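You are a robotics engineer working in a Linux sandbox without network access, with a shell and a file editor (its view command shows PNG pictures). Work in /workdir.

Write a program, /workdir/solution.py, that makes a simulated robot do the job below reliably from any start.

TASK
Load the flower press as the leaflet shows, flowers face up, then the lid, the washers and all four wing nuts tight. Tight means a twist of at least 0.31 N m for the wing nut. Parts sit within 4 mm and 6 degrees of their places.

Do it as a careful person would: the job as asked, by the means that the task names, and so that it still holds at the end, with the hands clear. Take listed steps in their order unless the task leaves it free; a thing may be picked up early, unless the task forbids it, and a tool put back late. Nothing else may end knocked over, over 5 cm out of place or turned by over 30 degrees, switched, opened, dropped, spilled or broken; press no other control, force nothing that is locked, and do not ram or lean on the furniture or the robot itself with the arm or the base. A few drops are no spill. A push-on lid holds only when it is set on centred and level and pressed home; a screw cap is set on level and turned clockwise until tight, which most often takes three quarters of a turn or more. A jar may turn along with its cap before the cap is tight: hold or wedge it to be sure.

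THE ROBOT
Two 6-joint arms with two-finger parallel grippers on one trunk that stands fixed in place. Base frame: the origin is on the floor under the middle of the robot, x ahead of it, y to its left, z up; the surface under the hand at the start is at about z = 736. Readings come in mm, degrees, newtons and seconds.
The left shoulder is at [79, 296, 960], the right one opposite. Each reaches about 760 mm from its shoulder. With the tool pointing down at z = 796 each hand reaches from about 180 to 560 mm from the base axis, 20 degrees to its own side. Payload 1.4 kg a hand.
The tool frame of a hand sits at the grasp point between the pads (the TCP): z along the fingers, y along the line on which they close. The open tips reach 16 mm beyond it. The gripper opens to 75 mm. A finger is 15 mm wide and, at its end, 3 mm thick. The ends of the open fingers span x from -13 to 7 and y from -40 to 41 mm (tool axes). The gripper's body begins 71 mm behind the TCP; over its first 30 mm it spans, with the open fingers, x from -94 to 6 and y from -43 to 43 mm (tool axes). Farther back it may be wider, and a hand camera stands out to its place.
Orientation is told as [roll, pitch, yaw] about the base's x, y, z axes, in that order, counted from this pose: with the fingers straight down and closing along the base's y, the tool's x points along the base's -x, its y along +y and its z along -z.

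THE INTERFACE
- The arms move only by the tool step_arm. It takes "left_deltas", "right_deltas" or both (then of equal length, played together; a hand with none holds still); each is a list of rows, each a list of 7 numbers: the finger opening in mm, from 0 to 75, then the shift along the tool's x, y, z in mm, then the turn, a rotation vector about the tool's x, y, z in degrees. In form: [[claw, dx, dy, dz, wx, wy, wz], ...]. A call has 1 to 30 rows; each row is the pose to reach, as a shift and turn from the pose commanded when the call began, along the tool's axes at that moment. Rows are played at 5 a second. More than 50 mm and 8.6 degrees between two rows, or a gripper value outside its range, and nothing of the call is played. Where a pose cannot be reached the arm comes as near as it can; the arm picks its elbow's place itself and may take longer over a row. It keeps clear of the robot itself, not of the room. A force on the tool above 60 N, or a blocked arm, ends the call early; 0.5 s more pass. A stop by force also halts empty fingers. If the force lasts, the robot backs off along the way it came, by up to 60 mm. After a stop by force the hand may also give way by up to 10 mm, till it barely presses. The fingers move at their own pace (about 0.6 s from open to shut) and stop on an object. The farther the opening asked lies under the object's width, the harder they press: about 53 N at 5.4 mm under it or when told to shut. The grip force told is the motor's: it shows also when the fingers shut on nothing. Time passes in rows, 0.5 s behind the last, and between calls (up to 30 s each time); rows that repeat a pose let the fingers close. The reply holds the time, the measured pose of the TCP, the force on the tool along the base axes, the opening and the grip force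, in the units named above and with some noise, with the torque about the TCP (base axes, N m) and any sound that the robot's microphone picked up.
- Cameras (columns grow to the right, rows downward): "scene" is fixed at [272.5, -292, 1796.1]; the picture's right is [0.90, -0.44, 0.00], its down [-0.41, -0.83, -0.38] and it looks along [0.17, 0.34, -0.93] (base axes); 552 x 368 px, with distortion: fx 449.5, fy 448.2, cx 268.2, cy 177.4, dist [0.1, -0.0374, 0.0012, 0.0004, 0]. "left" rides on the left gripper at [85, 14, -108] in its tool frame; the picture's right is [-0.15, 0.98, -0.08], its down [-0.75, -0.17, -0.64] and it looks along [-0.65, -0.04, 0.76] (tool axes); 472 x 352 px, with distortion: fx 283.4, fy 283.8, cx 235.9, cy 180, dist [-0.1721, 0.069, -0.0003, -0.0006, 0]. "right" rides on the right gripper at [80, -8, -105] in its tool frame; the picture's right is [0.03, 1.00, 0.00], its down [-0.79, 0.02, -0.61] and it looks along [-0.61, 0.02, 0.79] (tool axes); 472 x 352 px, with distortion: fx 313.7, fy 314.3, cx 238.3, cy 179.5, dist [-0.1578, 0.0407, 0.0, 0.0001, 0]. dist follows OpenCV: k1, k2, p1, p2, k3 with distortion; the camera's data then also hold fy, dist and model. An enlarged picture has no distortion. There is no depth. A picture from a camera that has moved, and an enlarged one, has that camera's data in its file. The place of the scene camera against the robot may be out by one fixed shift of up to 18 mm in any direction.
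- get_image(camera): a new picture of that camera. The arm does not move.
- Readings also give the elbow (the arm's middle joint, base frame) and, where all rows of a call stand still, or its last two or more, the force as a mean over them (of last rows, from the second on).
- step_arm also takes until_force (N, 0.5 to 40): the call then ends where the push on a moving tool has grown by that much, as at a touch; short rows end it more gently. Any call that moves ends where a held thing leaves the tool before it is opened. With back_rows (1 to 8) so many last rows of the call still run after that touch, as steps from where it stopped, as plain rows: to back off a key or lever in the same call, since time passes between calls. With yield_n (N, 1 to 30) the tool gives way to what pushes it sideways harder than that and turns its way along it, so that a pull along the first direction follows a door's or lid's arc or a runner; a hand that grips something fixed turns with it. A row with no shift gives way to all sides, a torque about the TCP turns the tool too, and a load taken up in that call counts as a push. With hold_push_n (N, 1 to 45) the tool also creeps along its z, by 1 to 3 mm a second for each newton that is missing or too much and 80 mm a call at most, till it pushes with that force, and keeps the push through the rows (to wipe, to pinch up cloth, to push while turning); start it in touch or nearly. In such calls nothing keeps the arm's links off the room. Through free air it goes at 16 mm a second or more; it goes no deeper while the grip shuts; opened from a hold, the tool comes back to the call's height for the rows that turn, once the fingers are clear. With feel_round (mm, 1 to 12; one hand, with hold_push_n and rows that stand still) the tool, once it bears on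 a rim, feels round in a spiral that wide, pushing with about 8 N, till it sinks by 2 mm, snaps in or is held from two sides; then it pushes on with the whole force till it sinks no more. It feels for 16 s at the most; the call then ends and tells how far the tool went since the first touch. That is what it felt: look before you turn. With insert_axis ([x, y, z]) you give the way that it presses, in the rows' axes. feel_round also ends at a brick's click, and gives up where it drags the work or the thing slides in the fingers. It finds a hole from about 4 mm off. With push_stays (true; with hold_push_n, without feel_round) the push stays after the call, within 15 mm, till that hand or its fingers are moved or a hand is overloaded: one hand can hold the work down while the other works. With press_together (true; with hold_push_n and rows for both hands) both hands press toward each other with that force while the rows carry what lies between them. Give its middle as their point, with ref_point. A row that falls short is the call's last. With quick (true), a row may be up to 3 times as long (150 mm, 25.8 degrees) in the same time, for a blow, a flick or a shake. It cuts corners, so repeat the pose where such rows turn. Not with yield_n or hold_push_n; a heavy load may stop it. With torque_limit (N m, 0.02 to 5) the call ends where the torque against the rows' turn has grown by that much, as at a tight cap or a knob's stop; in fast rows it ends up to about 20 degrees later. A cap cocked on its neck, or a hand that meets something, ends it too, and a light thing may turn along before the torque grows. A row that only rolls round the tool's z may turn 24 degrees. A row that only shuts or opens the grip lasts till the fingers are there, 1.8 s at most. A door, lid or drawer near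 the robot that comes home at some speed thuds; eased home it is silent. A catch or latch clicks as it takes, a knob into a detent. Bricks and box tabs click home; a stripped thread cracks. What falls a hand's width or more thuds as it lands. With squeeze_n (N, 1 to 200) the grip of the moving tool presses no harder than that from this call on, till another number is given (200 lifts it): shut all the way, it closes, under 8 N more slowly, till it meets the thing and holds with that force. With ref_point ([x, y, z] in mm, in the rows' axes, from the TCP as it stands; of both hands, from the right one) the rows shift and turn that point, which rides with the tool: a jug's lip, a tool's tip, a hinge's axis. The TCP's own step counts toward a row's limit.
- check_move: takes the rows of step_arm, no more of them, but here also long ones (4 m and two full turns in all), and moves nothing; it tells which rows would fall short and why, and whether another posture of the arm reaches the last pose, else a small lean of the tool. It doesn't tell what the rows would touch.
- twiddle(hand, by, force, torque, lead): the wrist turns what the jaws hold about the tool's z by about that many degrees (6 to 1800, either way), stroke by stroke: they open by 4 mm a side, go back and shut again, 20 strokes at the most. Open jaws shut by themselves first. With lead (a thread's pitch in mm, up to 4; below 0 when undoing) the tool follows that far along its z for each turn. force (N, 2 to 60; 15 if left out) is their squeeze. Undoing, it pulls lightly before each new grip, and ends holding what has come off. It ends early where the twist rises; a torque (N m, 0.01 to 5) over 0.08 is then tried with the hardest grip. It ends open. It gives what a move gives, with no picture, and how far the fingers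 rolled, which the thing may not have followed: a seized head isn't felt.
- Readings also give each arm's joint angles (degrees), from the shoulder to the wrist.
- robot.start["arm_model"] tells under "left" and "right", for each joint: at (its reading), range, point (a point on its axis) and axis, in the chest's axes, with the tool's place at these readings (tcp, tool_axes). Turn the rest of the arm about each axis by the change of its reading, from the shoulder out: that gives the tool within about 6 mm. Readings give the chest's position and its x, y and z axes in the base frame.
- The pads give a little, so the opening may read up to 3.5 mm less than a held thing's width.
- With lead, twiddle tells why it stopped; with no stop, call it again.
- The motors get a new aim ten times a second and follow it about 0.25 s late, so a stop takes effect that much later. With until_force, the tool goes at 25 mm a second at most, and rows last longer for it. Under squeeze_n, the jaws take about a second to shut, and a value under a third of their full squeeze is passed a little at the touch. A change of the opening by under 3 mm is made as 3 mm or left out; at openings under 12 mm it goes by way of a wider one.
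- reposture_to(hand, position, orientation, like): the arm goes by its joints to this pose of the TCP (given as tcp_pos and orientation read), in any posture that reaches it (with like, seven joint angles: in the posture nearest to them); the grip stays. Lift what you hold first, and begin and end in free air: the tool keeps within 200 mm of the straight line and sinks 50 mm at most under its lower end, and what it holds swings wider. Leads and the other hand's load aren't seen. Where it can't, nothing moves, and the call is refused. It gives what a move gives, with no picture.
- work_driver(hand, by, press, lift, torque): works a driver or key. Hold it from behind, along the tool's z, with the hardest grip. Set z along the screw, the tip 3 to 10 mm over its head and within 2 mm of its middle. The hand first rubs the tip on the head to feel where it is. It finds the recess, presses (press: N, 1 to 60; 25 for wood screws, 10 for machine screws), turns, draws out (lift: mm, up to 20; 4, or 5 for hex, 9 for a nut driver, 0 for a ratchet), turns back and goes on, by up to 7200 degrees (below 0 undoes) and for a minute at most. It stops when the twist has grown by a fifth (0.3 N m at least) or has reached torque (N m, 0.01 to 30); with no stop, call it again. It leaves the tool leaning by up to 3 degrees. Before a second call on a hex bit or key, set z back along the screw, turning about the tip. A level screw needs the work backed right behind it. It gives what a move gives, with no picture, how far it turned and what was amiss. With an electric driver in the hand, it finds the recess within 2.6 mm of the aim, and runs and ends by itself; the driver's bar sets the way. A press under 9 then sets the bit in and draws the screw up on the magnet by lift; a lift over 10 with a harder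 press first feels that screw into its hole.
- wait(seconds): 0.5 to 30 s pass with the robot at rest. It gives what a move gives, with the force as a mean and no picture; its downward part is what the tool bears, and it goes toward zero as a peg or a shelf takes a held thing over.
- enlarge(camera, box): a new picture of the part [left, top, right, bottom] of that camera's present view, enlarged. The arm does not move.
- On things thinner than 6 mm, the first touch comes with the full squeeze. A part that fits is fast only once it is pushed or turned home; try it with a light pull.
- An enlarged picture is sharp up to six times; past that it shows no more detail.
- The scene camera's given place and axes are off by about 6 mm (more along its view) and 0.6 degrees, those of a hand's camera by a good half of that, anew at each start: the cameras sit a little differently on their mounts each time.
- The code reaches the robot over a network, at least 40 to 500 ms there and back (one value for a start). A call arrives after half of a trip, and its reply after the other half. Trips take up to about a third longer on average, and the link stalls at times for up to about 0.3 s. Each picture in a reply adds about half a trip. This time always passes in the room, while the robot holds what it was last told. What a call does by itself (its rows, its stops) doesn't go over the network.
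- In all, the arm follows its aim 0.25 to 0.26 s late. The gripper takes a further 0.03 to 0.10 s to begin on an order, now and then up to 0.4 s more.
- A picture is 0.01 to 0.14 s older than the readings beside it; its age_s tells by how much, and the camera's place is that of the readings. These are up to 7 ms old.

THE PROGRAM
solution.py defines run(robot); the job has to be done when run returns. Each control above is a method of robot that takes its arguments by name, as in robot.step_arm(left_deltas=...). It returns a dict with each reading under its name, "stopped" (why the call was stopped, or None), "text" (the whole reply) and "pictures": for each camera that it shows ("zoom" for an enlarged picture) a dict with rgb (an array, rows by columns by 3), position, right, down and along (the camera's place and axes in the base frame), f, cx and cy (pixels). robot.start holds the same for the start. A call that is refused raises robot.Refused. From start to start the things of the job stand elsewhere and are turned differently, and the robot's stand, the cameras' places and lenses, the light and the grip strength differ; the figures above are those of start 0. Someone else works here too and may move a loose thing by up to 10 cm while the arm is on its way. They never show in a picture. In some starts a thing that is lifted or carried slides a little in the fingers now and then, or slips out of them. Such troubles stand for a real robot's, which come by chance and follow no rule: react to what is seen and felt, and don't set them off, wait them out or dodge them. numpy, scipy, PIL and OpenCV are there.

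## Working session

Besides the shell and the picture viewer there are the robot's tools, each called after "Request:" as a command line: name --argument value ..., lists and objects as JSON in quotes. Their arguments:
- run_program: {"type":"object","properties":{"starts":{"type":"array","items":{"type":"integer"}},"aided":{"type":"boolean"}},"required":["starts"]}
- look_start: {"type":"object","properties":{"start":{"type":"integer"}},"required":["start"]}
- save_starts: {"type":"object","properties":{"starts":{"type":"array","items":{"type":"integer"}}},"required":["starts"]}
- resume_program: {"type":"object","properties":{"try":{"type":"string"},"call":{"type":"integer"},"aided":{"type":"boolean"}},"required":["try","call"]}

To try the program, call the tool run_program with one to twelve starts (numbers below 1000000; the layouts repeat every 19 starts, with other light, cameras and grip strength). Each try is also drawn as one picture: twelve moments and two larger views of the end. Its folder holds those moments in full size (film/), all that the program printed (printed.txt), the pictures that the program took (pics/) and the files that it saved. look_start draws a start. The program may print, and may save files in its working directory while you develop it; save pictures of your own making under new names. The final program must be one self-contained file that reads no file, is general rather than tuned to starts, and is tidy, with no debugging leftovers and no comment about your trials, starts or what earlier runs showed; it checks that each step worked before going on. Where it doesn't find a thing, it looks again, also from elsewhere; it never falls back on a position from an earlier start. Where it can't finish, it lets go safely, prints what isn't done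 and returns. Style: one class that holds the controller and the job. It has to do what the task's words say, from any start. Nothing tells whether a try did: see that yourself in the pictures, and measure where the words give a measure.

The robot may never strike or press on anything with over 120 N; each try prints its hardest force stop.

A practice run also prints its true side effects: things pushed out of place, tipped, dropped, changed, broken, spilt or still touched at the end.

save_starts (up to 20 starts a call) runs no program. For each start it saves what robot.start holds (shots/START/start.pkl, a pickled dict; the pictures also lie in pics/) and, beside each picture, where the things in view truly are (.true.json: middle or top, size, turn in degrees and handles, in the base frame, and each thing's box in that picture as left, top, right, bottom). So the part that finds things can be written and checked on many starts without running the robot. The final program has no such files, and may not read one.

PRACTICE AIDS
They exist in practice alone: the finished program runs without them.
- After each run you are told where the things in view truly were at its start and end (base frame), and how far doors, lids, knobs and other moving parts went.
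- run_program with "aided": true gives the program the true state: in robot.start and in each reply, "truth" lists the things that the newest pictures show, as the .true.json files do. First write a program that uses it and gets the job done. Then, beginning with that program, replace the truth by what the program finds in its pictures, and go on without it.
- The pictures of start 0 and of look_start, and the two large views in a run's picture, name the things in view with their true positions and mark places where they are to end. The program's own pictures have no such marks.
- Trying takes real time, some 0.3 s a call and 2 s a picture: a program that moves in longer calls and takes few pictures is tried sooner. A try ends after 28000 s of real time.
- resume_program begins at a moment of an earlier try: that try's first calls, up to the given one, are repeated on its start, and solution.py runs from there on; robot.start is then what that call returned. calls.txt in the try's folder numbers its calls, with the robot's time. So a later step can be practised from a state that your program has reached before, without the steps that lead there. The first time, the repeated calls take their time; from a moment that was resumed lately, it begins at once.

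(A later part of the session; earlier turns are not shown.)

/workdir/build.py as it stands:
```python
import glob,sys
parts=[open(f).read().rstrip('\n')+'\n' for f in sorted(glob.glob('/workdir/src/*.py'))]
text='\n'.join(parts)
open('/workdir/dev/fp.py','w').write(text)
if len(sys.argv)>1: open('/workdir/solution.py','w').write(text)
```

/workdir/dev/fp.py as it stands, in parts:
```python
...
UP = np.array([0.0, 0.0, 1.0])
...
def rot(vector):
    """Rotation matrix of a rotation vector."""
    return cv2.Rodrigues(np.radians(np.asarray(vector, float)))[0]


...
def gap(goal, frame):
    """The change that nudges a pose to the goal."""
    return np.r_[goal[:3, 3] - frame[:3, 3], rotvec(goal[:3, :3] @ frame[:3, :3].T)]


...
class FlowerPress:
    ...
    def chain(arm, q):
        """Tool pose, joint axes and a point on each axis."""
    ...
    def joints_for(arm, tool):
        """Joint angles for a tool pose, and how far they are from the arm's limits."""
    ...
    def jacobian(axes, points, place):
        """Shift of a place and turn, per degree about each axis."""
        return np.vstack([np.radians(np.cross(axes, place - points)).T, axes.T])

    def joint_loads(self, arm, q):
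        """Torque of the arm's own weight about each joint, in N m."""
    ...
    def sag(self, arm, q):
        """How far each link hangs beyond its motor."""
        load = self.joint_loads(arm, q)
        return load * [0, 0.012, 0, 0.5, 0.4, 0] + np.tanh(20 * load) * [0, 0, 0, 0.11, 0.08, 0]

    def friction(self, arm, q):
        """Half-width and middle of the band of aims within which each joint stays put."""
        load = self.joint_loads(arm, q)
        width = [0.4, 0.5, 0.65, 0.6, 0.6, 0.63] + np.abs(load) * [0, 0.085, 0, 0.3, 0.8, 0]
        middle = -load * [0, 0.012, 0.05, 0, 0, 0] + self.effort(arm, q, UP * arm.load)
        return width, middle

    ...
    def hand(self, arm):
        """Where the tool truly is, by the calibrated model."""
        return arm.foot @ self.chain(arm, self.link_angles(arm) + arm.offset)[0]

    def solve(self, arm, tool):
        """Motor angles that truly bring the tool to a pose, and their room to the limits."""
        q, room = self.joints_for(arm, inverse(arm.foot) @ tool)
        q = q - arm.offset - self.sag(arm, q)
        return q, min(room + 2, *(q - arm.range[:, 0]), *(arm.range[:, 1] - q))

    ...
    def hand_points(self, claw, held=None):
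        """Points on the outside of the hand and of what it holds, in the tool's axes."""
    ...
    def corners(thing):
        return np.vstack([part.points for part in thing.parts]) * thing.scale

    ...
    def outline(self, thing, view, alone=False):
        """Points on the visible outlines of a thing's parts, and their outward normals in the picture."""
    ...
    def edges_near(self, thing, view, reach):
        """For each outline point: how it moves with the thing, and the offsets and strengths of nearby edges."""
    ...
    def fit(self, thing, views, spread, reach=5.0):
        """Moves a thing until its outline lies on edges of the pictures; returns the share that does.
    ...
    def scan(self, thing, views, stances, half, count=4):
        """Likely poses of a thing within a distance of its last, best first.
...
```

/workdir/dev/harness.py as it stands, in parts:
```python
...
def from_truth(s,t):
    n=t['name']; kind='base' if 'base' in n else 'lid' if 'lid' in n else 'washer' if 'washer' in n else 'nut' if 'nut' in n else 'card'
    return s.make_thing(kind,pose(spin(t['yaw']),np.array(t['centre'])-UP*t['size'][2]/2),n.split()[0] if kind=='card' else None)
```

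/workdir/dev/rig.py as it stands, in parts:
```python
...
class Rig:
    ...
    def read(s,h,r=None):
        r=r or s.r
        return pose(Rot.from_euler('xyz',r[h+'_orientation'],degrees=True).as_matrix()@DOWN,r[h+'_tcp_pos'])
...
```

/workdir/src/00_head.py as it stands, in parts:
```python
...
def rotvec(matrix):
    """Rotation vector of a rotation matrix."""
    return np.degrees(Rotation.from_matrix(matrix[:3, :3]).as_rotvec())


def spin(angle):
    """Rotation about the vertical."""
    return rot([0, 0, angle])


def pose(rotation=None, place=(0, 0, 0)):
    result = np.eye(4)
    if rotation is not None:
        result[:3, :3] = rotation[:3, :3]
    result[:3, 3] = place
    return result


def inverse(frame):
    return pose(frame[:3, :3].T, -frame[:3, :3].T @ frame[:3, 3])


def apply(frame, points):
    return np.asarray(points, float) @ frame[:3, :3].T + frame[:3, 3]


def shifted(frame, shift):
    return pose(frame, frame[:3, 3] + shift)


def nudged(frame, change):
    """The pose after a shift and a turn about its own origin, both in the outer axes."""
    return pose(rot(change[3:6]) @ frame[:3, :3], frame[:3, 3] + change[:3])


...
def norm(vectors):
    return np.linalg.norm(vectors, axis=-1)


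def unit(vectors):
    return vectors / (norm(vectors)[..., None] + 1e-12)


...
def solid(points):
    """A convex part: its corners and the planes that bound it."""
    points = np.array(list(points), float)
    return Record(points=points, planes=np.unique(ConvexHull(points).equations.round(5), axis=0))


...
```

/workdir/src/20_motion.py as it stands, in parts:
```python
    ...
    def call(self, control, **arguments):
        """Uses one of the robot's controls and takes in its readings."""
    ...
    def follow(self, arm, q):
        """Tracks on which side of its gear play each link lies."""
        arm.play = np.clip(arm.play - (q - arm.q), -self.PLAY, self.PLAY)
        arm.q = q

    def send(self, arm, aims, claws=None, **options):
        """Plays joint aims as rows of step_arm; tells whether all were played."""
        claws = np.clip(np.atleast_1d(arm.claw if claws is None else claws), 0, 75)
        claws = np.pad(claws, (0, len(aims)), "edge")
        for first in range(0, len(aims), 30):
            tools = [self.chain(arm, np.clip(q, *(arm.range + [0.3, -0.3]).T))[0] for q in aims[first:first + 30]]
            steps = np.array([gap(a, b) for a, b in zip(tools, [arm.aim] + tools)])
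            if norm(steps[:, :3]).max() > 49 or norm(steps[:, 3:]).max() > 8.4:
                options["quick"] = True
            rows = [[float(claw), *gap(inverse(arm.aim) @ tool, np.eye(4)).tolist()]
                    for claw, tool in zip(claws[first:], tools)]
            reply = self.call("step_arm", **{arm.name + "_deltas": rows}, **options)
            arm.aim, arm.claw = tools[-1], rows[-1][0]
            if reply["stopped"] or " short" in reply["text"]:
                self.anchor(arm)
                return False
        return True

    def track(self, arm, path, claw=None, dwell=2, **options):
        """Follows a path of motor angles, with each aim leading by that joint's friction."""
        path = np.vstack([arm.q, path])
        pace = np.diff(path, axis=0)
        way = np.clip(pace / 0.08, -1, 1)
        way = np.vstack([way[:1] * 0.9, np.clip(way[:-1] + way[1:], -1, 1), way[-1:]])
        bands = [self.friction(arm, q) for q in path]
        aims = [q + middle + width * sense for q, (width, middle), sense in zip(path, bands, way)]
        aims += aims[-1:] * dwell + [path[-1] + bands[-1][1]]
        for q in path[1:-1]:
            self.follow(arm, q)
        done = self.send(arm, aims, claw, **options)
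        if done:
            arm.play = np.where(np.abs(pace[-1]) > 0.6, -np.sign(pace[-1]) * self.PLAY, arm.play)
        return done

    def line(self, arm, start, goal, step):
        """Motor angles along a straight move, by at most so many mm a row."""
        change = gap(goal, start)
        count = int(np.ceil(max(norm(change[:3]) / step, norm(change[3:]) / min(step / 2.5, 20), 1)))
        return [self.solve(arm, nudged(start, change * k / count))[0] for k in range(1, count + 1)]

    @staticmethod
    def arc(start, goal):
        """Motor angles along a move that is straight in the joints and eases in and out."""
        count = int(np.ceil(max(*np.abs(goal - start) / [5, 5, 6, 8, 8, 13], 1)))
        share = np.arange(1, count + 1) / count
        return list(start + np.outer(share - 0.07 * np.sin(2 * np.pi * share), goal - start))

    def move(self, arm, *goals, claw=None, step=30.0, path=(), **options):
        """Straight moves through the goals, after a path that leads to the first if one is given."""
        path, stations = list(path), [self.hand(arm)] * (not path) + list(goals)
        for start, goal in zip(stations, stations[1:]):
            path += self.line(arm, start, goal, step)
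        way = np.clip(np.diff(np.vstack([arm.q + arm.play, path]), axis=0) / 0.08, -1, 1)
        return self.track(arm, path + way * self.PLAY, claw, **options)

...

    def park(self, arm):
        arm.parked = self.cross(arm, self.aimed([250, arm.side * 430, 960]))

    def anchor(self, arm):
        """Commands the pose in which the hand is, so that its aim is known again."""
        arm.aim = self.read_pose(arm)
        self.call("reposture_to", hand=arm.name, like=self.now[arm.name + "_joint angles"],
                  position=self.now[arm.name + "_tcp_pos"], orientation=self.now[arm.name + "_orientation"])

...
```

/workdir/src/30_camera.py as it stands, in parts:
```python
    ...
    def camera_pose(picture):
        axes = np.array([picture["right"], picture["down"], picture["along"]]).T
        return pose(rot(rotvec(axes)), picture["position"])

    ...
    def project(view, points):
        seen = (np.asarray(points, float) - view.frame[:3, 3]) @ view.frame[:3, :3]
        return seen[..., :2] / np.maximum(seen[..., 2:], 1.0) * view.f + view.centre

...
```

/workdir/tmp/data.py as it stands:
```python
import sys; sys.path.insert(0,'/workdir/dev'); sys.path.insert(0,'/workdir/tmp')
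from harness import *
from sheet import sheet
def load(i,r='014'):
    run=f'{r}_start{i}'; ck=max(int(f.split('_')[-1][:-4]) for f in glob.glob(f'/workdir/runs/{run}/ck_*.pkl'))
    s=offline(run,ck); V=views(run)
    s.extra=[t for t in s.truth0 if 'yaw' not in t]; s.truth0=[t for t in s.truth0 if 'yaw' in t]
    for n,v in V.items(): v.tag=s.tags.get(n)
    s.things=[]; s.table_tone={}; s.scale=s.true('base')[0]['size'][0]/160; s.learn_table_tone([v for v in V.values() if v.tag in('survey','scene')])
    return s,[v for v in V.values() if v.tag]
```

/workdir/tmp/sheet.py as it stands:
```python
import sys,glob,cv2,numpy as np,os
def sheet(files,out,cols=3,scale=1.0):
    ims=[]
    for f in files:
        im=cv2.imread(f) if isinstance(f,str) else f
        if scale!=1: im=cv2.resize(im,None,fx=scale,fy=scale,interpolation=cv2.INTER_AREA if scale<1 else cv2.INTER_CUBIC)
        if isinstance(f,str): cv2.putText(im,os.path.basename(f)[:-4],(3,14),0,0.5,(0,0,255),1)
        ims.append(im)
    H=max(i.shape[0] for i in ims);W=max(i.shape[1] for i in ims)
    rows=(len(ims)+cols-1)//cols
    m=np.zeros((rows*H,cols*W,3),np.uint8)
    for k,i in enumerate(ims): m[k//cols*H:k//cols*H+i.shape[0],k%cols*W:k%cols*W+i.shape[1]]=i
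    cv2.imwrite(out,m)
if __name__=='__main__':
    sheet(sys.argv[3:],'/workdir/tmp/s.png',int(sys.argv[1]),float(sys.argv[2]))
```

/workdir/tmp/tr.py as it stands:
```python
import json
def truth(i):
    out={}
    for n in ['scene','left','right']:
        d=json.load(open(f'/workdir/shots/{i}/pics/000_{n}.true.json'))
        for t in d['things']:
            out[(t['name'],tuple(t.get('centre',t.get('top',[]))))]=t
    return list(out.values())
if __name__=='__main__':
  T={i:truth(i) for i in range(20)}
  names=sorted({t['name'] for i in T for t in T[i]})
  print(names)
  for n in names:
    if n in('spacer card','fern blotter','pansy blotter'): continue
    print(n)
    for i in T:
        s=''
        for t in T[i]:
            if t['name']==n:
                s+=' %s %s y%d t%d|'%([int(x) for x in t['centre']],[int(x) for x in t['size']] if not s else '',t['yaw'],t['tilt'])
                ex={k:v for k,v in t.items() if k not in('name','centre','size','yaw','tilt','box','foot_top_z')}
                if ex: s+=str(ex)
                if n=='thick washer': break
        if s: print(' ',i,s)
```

View /workdir/tmp/s.png

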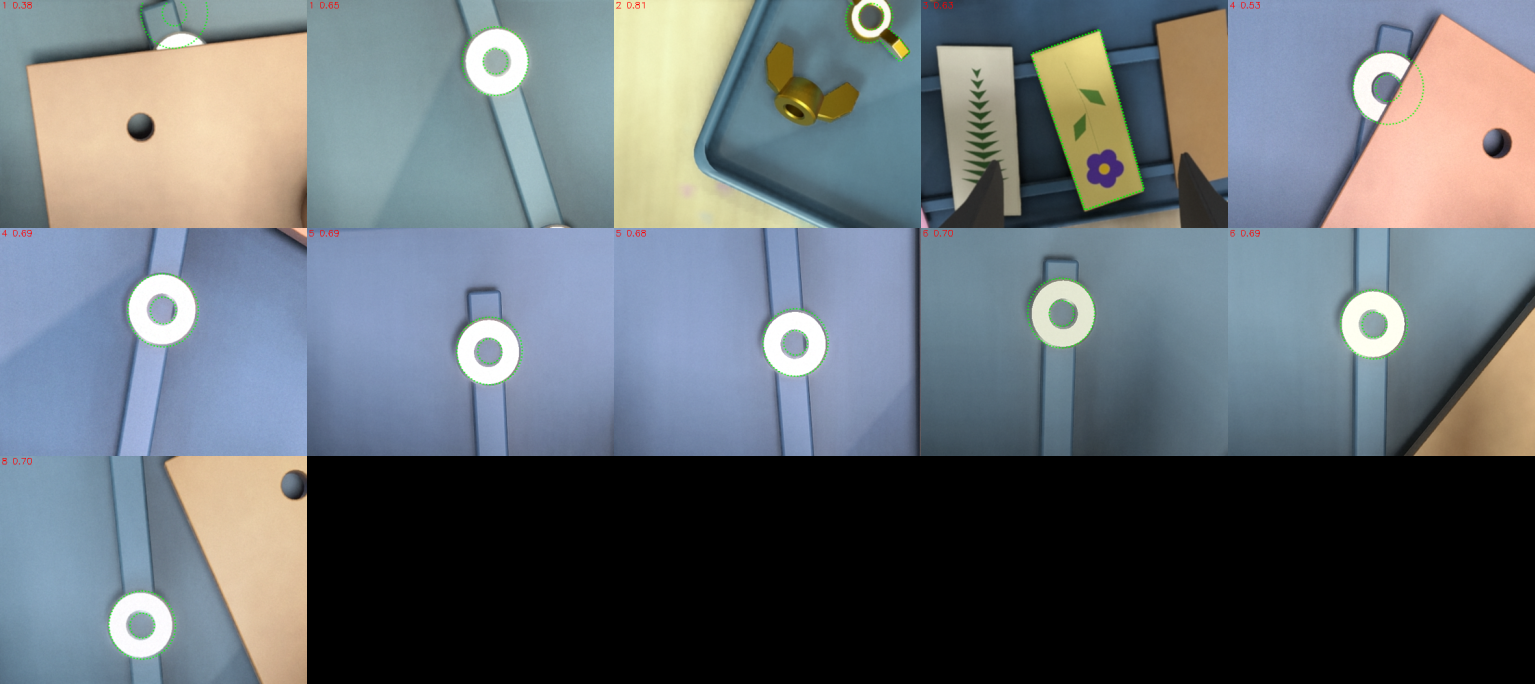

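```bash
cd /workdir && cat > tmp/b.py <<'EOF'
from data import *
rec=[r for r in pickle.load(open('rec.pkl','rb')) if r['sup']>.6 and norm(r['cen']-r['true'])<22]
for i in range(10):
    s,V=load(i)
    for nm in('left','right'):
        R=[r for r in rec if r['i']==i and r['name']==nm]
        if len(R)<3: continue
        A=np.vstack([[[1,0,-np.radians(r['true'][1])],[0,1,np.radians(r['true'][0]-300)]] for r in R]); b=np.concatenate([(r['cen']-r['true'])[:2] for r in R])
        x=np.linalg.lstsq(A,b,rcond=None)[0]; res=(b-A@x).reshape(-1,2)
        print(i,nm,x,'rms %.1f'%res.std(),getattr(s,nm).offset,rotvec(getattr(s,nm).foot)[:2])
        if i in(0,9):
            for r,e in zip(R,res): print('     ',r['kind'],e,r['q'].round())
EOF
cd tmp; python3 b.py
```

```text
0 left [0.48 0.49 0.26] rms 1.9 [-0.18  0.15  0.17  0.14 -0.09 -2.08] [ 0.04 -0.35]
      card [-0.9  -1.78] [ 18.  57.  52.  54. 118. -69.]
      card [-0.11 -0.19] [  1.  57.  52.  58. 117. -86.]
      card [-0.15 -1.87] [  4.  62.  47.  48. 118. -85.]
      card [-0.71  3.11] [ 16.  57.  52.  66. 117. -71.]
      base [1.38 3.7 ] [  8.  64.  32.  82.  67. 100.]
      base [ 0.49 -2.97] [19. 54. 38. 81. 80. 20.]
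0 right [-0.84  2.67  0.7 ] rms 1.7 [ 0.97  0.75  0.88 -1.45  1.74  3.57] [ 0.26 -1.39]
      lid [-1.83  0.46] [ 2. 65. 31. 77. 64. 90.]
      lid [-1.17  0.64] [12. 61. 29. 79. 79.  9.]
      washer [ 2.35 -2.36] [11. 55. 56. 66. 66. 99.]
      washer [-0.16 -0.94] [ 6. 53. 59. 67. 65. 94.]
      nut [-1.27  1.45] [ 22.  25. 112.  30.  64. 111.]
      nut [-0.36  3.06] [27. 31. 87. 55. 70. 22.]
      nut [-1.25 -3.04] [-19.  38.  85.  65.  67.  67.]
      nut [1.8  1.23] [ 0. 22. 97. 57. 87. -1.]
      nut [ 1.45 -2.62] [ -8.  22. 110.  52.  66.  78.]
      nut [0.45 2.11] [  9.  12. 112.  52.  80.   5.]
1 left [-1.75  7.4   1.49] rms 1.1 [-1.58  1.17  0.19  2.03  0.25  1.74] [ 0.09 -1.39]
1 right [-5.07  3.33  3.04] rms 6.8 [ 1.58  0.63 -0.01 -2.25 -1.47  1.45] [-0.11 -0.96]
2 left [-0.7   9.99  1.67] rms 1.5 [-2.55  0.22  0.84  1.65 -0.8  -3.62] [-0.08 -0.79]
2 right [2.79 9.95 2.27] rms 1.8 [ 2.83  0.16  0.28 -3.89  1.7  -0.32] [-0.16 -0.59]
3 left [ 5.03 -1.38 -0.65] rms 2.2 [ 0.01  0.44  0.31 -2.47 -2.1  -3.55] [ 0.17 -0.83]
3 right [ 4.77 -1.29 -0.27] rms 1.7 [-0.94  0.85 -0.12 -0.48 -1.56  0.57] [ 0.06 -1.03]
4 left [-5.55  5.84  0.05] rms 2.3 [-0.68  0.83  0.03  1.93  0.37 -2.62] [-0.02 -0.99]
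4 right [-5.08  6.45  1.18] rms 1.7 [ 0.49  0.78  0.24 -0.52 -1.74  1.78] [-0.08 -1.22]
5 left [ 4.75 -0.59  0.01] rms 1.2 [-0.    0.72 -0.04 -1.24  0.57  1.09] [ 0.02 -0.91]
5 right [ 5.84 -0.89  0.65] rms 1.6 [ 1.    0.8  -0.17 -1.65  2.18 -1.33] [ 0.04 -1.02]
6 left [-6.42  3.56 -0.16] rms 0.7 [-0.93  0.99  0.46  0.66 -2.19 -2.94] [ 0.08 -1.29]
6 right [-3.64  4.72  0.45] rms 1.5 [ 0.23  0.44  0.62 -0.45 -1.33  4.95] [-0.17 -0.79]
8 left [-2.55 -8.56 -1.49] rms 1.0 [ 0.52  1.06 -0.56 -0.86 -2.05 -0.73] [ 0.03 -1.03]
8 right [ -1.87 -10.39  -0.32] rms 1.6 [ 0.51  0.3   0.26  0.93  5.28 -0.97] [-0.02 -0.9 ]
9 left [ 2.64 -5.75 -0.47] rms 1.6 [ 0.15  0.7  -0.47 -0.84 -1.72  0.77] [ 0.17 -0.69]
      card [-0.39 -2.08] [-11.  62.  41.  65.  64.  77.]
      card [-0.24  0.24] [-10.  47.  69.  70.  67.  78.]
      card [-0.4  -0.66] [  7.  56.  50.  78. 114. -82.]
      base [0.72 4.18] [ 7. 61. 35. 81. 69. 96.]
      base [ 0.32 -1.69] [17. 46. 53. 71. 80. 15.]
9 right [ 2.65 -4.14 -0.32] rms 2.0 [-0.43  1.09  0.03 -0.22  0.03 -2.72] [ 0.01 -1.36]
      lid [-1.84  1.68] [ 4. 48. 58. 66. 66. 96.]
      lid [-1.6   2.81] [10. 45. 57. 67. 81. 12.]
      washer [ 3.27 -3.85] [ 1. 44. 70. 67. 67. 92.]
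      washer [ 0.58 -3.41] [-6. 46. 64. 72. 67. 87.]
      nut [-1.47  0.71] [ 25.  20. 110.  47.  66. 103.]
      nut [-0.06  1.14] [ 25.  15. 110.  49.  70.  25.]
      nut [-0.61 -2.32] [-18.  24. 103.  61.  68.  72.]
      nut [1.8  1.77] [ -3.  10. 110.  55.  88.   0.]
      nut [-0.34  1.01] [ -1.   2. 131.  49.  67.  91.]
      nut [0.24 1.89] [  7.  -4. 127.  53.  78.   8.]
      nut [-1.28 -3.49] [-15.  36.  83.  67.  68.  75.]
      nut [1.32 2.06] [-2. 24. 92. 60. 88.  1.]
```

```bash
cd /workdir && cat > tmp/b.py <<'EOF'
from data import *
import json
rec=[r for r in pickle.load(open('rec.pkl','rb')) if r['sup']>.6 and norm(r['cen']-r['true'])<19]
rows=[];B=[];names=None
for i in range(10):
    s,V=load(i)
    for r in [r for r in rec if r['i']==i]:
        arm=getattr(s,r['name']); W=[v for v in V if v.name==r['name']]; k=[np.allclose(v.angles,r['q']) for v in W].index(True); v=W[k]
        j=json.load(open(v.file[:-4]+'.json')); q=s.joints_for(arm,s.camera_pose(j)@inverse(arm.told_mount))[0]
        play=v.angles-q-s.sag(arm,q); d=np.clip(v.angles-W[k-1].angles,-1,1)*(isinstance(W[k-1].tag,dict))
        tool,axes,pts=s.chain(arm,q); J=s.jacobian(axes,pts,r['cen'])[:3]; ray=r['cen']-v.frame[:3,3]; S=np.c_[np.eye(2),-ray[:2]/ray[2]]; J=S@J
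        ld=s.joint_loads(arm,q); F={}
        for a in range(6):
            F['dir%d'%a]=J[:,a]*d[a]; F['play%d'%a]=J[:,a]*play[a]; F['q%d'%a]=J[:,a]*(q[a]-[20,15,110,60,90,0][a])/100; F['ld%d'%a]=J[:,a]*(ld[a]-s.joint_loads(arm,np.array([20,15,110,60,90,0.]))[a])
        F['z']=S[:,2]
        C=S@s.jacobian(v.frame[:3,:3].T,np.tile(v.tool[:3,3],(3,1)),r['cen'])[:3]
        for a in range(3): F['cam%d'%a]=C[:,a]
        G=np.zeros((2,30)); G[:,3*i:3*i+3]=[[1,0,-np.radians(r['true'][1])],[0,1,np.radians(r['true'][0]-300)]]
        rows.append(np.c_[G,np.array(list(F.values())).T]); B.append((r['cen']-r['true'])[:2]); names=list(F)
A=np.vstack(rows); b=np.concatenate(B); use=list(range(30))
def sol(u):
    w=np.ones(len(b))
    for _ in range(5):
        x=np.linalg.lstsq(A[:,u]*w[:,None],b*w,rcond=None)[0]; e=b-A[:,u]@x; w=1/np.sqrt(1+(e/3)**2)
    return np.sqrt(np.mean(np.minimum(e**2,25))),x
print(sol(use)[0],len(b))
for _ in range(8):
    k=min((k for k in range(30,A.shape[1]) if k not in use),key=lambda k:sol(use+[k])[0]); use.append(k); e,x=sol(use)
    print('%.2f'%e,' '.join('%s %.2f'%(names[u-30],c) for u,c in zip(use[30:],x[30:])))
EOF
cd tmp; python3 b.py
```

```text
1.978129817675834 272
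0.96 play0 2.10
0.88 play0 2.01 z 1.80
0.85 play0 1.95 z 2.94 ld3 0.49
0.83 play0 1.96 z 3.05 ld3 0.54 dir3 0.05
0.81 play0 2.01 z 3.09 ld3 0.53 dir3 0.05 play4 0.79
0.81 play0 2.10 z 3.22 ld3 0.53 dir3 0.05 play4 0.67 dir4 0.05
0.80 play0 1.95 z 3.26 ld3 0.54 dir3 0.05 play4 0.78 dir4 0.05 dir0 0.03
0.79 play0 1.95 z 3.06 ld3 0.51 dir3 0.05 play4 0.77 dir4 0.05 dir0 0.03 play1 0.25
```

```bash
cd /workdir && python3 - <<'EOF'
p='src/20_motion.py'; t=open(p).read()
a=t.index('    def send(self'); b=t.index('    def line(self')
t=t[:a]+'''    def send(self, arm, aims, claws=None, **options):
        """Plays joint aims as rows of step_arm; tells whether all were played."""
        claws = np.clip(np.atleast_1d(arm.claw if claws is None else claws), 0, 75)
        rows = [(arm.claw, arm.aim)]
        for claw, q in zip(np.pad(claws, (0, len(aims)), "edge"), aims):
            last = rows[-1][1]
            step = gap(self.chain(arm, np.clip(q, *(arm.range + [0.3, -0.3]).T))[0], last)
            count = int(max(norm(step[:3]) / 140, norm(step[3:]) / 24)) + 1
            rows += [(float(claw), nudged(last, step * k / count)) for k in range(1, count + 1)]
            if norm(step[:3]) > 49 or norm(step[3:]) > 8.4:
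                options["quick"] = True
        for first in range(1, len(rows), 30):
            batch = rows[first:first + 30]
            deltas = [[claw, *gap(inverse(arm.aim) @ tool, np.eye(4)).tolist()] for claw, tool in batch]
            reply = self.call("step_arm", **{arm.name + "_deltas": deltas}, **options)
            arm.claw, arm.aim = batch[-1]
            if reply["stopped"] or " short" in reply["text"]:
                self.anchor(arm)
                return False
        return True

    def track(self, arm, path, claw=None, dwell=2, **options):
        """Follows a path of motor angles, with each aim leading by that joint's friction."""
        path = np.vstack([arm.q, path])
        pace = np.diff(path, axis=0)
        way = np.clip(pace / 0.08, -1, 1)
        way = np.vstack([way[:1] * 0.9, np.clip(way[:-1] + way[1:], -1, 1), way[-1:]])
        bands = [self.friction(arm, q) for q in path]
        aims = [q + middle + width * sense for q, (width, middle), sense in zip(path, bands, way)]
        aims += aims[-1:] * dwell + [path[-1] + bands[-1][1]]
        play = arm.play
        if not self.send(arm, aims, claw, **options):
            return False
        gone = np.cumsum(np.abs(pace) + 1e-6, axis=0)
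        driven = path[1:] + (arm.q - path[-1]) * gone / gone[-1]
        arm.q, arm.play = path[0], play
        for q in driven:
            self.follow(arm, q)
        return True

'''+t[b:]
a=t.index('    def line(self'); b=t.index('    @staticmethod\n    def arc')
t=t[:a]+'''    def line(self, arm, start, goal, step):
        """Link angles along a straight move, by at most so many mm a row."""
        change = gap(goal, start)
        count = int(max(norm(change[:3]) / step, norm(change[3:]) / min(step / 2.5, 20)) + 0.999)
        return [self.solve(arm, nudged(start, change * k / count))[0] for k in range(1, count + 1)]

'''+t[b:]
a=t.index('    def move(self'); b=t.index('    def park(self')
t=t[:a]+'''    def drive(self, arm, path, claw=None, **options):
        """Takes the links along a path, with the motors ahead by their gears' play."""
        lead, motors = -arm.play, []
        for before, q in zip([arm.q + arm.play] + path, path):
            lead = np.clip(lead + 4 * (q - before), -self.PLAY, self.PLAY)
            motors.append(q + lead)
        return self.track(arm, motors or [arm.q], claw, **options)

    def move(self, arm, *goals, claw=None, step=20.0, **options):
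        """Straight moves through the goals."""
        legs = zip([self.hand(arm), *goals], goals)
        return self.drive(arm, [q for leg in legs for q in self.line(arm, *leg, step)], claw, **options)

    def swing(self, arm, goal, claw=None):
        return self.drive(arm, self.arc(arm.q, self.solve(arm, goal)[0]), claw)

    def raised(self, arm, tool, height):
        """The pose lifted until the hand and what it holds are so high above the table, kept within reach."""
        lowest = apply(tool, self.hand_points(arm.claw, arm.held))[:, 2].min()
        tool = shifted(tool, UP * max(0.0, self.table + height - lowest))
        while self.solve(arm, tool)[0][2] < 20:
            tool = shifted(tool, 5 * unit((arm.shoulder - tool[:3, 3]) * [1, 1, 0]))
        return tool

    def travel(self, arm, goal, claw=None, height=100.0):
        """Brings a hand to a pose once the other has made room."""
        for other in self.arms:
            if other is not arm and not other.parked:
                self.park(other)
        return self.cross(arm, goal, claw, height)

    def cross(self, arm, goal, claw=None, height=100.0):
        """Goes up, across everything on the table and down to a pose."""
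        arm.parked = False
        start, end = self.raised(arm, self.hand(arm), height), self.raised(arm, goal, height)
        path = self.line(arm, self.hand(arm), start, 25)
        claws = None if claw is None else [arm.claw] * len(path) + [claw]
        for q in self.arc(self.solve(arm, start)[0], self.solve(arm, end)[0]):
            tool = arm.foot @ self.chain(arm, q + self.sag(arm, q) + arm.offset)[0]
            path.append(self.solve(arm, self.raised(arm, tool, height))[0])
        return self.drive(arm, path + self.line(arm, end, goal, 20), claws)

'''+t[b:]
open(p,'w').write(t)
EOF
python3 build.py; cd tmp; python3 - <<'EOF'
from data import *
from tr import truth
s,V=load(0); print(s.right.range.T,s.right.zero,s.right.links)
for nm in('base','spacer','lid','washer','wing nut'):
    lo=np.zeros(3);hi=np.ones(3)*999
    for i in range(20):
        T=truth(i); b=[t for t in T if 'base' in t['name']][0]['size']; k0=max((b[0]-.5)/160,(b[1]-.5)/96); k1=min((b[0]+.5)/160,(b[1]+.5)/96)
        for t in T:
            if nm in t['name'] and 'tray' not in t['name']: z=np.array(t['size']); lo=np.maximum(lo,(z-.5)/k1); hi=np.minimum(hi,(z+.5)/k0)
    print(nm,lo,hi)
EOF
cat > shape.py <<'EOF'
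from data import *
from scipy.optimize import least_squares
ang=np.radians(np.arange(0,360,15))
def P_(x,y,*pr): return np.array([(x+r*np.cos(a),y+r*np.sin(a),z) for r,z in pr for a in ang])
def B_(l,w,a,b): return np.array(list(product((-l/2,l/2),(-w/2,w/2),(a,b))))
Q=[(1,1),(-1,-1),(1,-1),(-1,1)]
M=dict(
 base=(dict(w=96,h=18,tl=159,tw=95,z0=0,sx=52,sy=29,r=3,rt=1.8,hc=2,dx=65.5,dr=4,dh=47),lambda p:[B_(160,p.w,p.z0,p.h),B_(p.tl,p.tw,p.h,p.h+.02)]+[P_(a*p.sx,b*p.sy,(p.r,p.h),(p.r,74-p.hc),(p.rt,74)) for a,b in Q]+[P_(a*p.dx,0,(p.dr,p.h),(p.dr,p.dh-1.5),(p.dr-1.5,p.dh)) for a in(-1,1)]),
 lid=(dict(w=96,h=10,kr=11,kh=27,cr=13,sx=52,sy=29,r=3.5),lambda p:[B_(160,p.w,0,p.h),B_(160,p.w,p.h,p.h+.02),P_(0,0,(p.kr,p.h),(p.kr,p.kh)),P_(0,0,(p.kr,p.kh),(p.cr,p.kh+2),(p.cr,32),(p.cr-2,34))]+[P_(a*p.sx,b*p.sy,(p.r,p.h+.02),(p.r,p.h+.04)) for a,b in Q]),
 washer=(dict(r=3.7),lambda p:[P_(0,0,(9,0),(9,3)),P_(0,0,(p.r,3),(p.r,3.02))]),
 card=(dict(w=50),lambda p:[B_(120,p.w,0,4),B_(120,p.w,4,4.02)]),
 nut=(dict(r0=7.5,r1=6,h=9,b=3.8,t=1.75,az=2.5,br=12,bz=4,cz=10.5,dr=15.5,dz=17,er=10,fz=9),lambda p:[np.array([(sd*r,y,z) for r,z in[(5.5,p.az),(p.br,p.bz),(16,p.cz),(p.dr,p.dz),(p.er,18),(5.5,p.fz)] for y in(-p.t,p.t)]) for sd in(-1,1)]+[P_(0,0,(p.r0,0),(p.r1,p.h)),P_(0,0,(p.b,p.h),(p.b,p.h+.02))]))
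def refine(kind,items):
    par,fn=M[kind]; names=list(par); x0=np.array(list(par.values()),float); x=x0.copy()
    for it in range(3):
        H=np.eye(len(x))/4; g=(x0-x)/4; sups=[]; E=[]
        for s,v,t in items:
            t.parts=[solid(p) for p in fn(Record(**dict(zip(names,x))))]; sup=s.fit(t,[v],[3,3,3,2,2,3],2); sups.append(sup)
            if sup<.6: continue
            pts,nr=s.outline(t,v); sl,off,st,px=s.edges_near(t,v,1.); w=st*np.exp(-.5*(off/.6)**2); k=w.argmax(1); ok=w.max(1)>.02; o=off[np.arange(len(k)),k]
            obs=s.project(v,pts)+nr*(o/px)[:,None]
            def dist(x,pix):
                D=[]
                for p in fn(Record(**dict(zip(names,x)))):
                    e=ConvexHull(s.project(v,apply(t.frame,p*t.scale))).equations; D.append((pix@e[:,:2].T+e[:,2]).max(1))
                return np.array(D)
            own=np.abs(dist(x,s.project(v,pts))).argmin(0); f=lambda x:dist(x,obs)[own,np.arange(len(own))]*px
            r=f(x); J=np.array([(f(x+d)-f(x-d))/.02 for d in np.eye(len(x))*.01]).T; W=ok/(1+(r/.2)**2)/.2**2*min(1,100/len(r))
            A=sl[:,:6]; N=np.linalg.inv(A.T*W@A+np.eye(6)/25); JA=J.T*W@A
            H+=J.T*W@J-JA@N@JA.T; g-=J.T@(W*r)-JA@N@(A.T@(W*r)); E.append(np.median(np.abs(r[ok])))
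        x+=np.linalg.solve(H,g)
    print(kind,len(items),'sup %.2f err %.3f'%(np.mean(sups),np.mean(E)),' '.join('%s=%.2f(%.2f)'%a for a in zip(names,x,np.sqrt(np.diag(np.linalg.inv(H))))))
if __name__=='__main__':
  I={k:[] for k in M}
  for i in range(10):
    s,V=load(i)
    for v in [v for v in V if isinstance(v.tag,dict) and 'tray' not in v.tag['name']]:
        t=from_truth(s,v.tag); f=t.frame; st=[f]
        if t.kind=='nut' and v.tag['tilt']>20:
            st=[]
            for y in range(0,360,12):
                F=pose(spin(y)@rot([v.tag['tilt'],0,0])); P=apply(F,s.corners(t)); st.append(shifted(F,f[:3,3]-[*P.mean(0)[:2],P[:,2].min()]))
        t.frame=s.scan(t,[v],st,15)[0][1]; s.fit(t,[v],[4,4,1,2,2,5],3); I[t.kind].append((s,v,t))
  for k in M: refine(k,I[k])
EOF
python3 shape.py
```

```text
[[-148.  -88.    2.  -88.    2. -118.]
 [ 173.  118.  175.   88.  178.  118.]] [  0.    -0.02  13.78 -13.77  89.99   0.  ] [ 19.99 264.   252.16  74.  ]
base [159.35  95.41  73.65] [160.98  96.39  74.2 ]
spacer [119.6   49.88   3.77] [120.37  50.17   4.4 ]
lid [159.35  95.41  33.79] [160.98  96.39  34.03]
washer [17.78 17.78  2.69] [18.1  18.1   3.43]
wing nut [31.8  14.92 17.78] [32.2  15.17 18.1 ]
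base 18 sup 0.91 err 0.114 w=96.02(0.03) h=19.04(0.37) tl=159.88(0.04) tw=96.00(0.03) z0=0.77(0.39) sx=52.39(0.03) sy=29.23(0.02) r=2.73(0.02) rt=1.32(0.24) hc=3.36(0.42) dx=65.66(0.04) dr=3.73(0.03) dh=46.25(0.41)
lid 18 sup 0.92 err 0.096 w=96.19(0.03) h=8.77(0.07) kr=10.82(0.04) kh=26.95(0.19) cr=12.94(0.03) sx=51.98(0.03) sy=28.99(0.03) r=3.22(0.02)
washer 18 sup 0.84 err 0.099 r=3.95(0.01)
card 36 sup 0.95 err 0.099 w=50.25(0.02)
nut 66 sup 0.92 err 0.091 r0=7.38(0.01) r1=6.09(0.02) h=8.96(0.02) b=3.86(0.01) t=1.51(0.01) az=2.01(0.05) br=11.98(0.05) bz=4.01(0.05) cz=9.91(0.05) dr=15.60(0.03) dz=16.87(0.04) er=10.45(0.03) fz=8.33(0.06)
```

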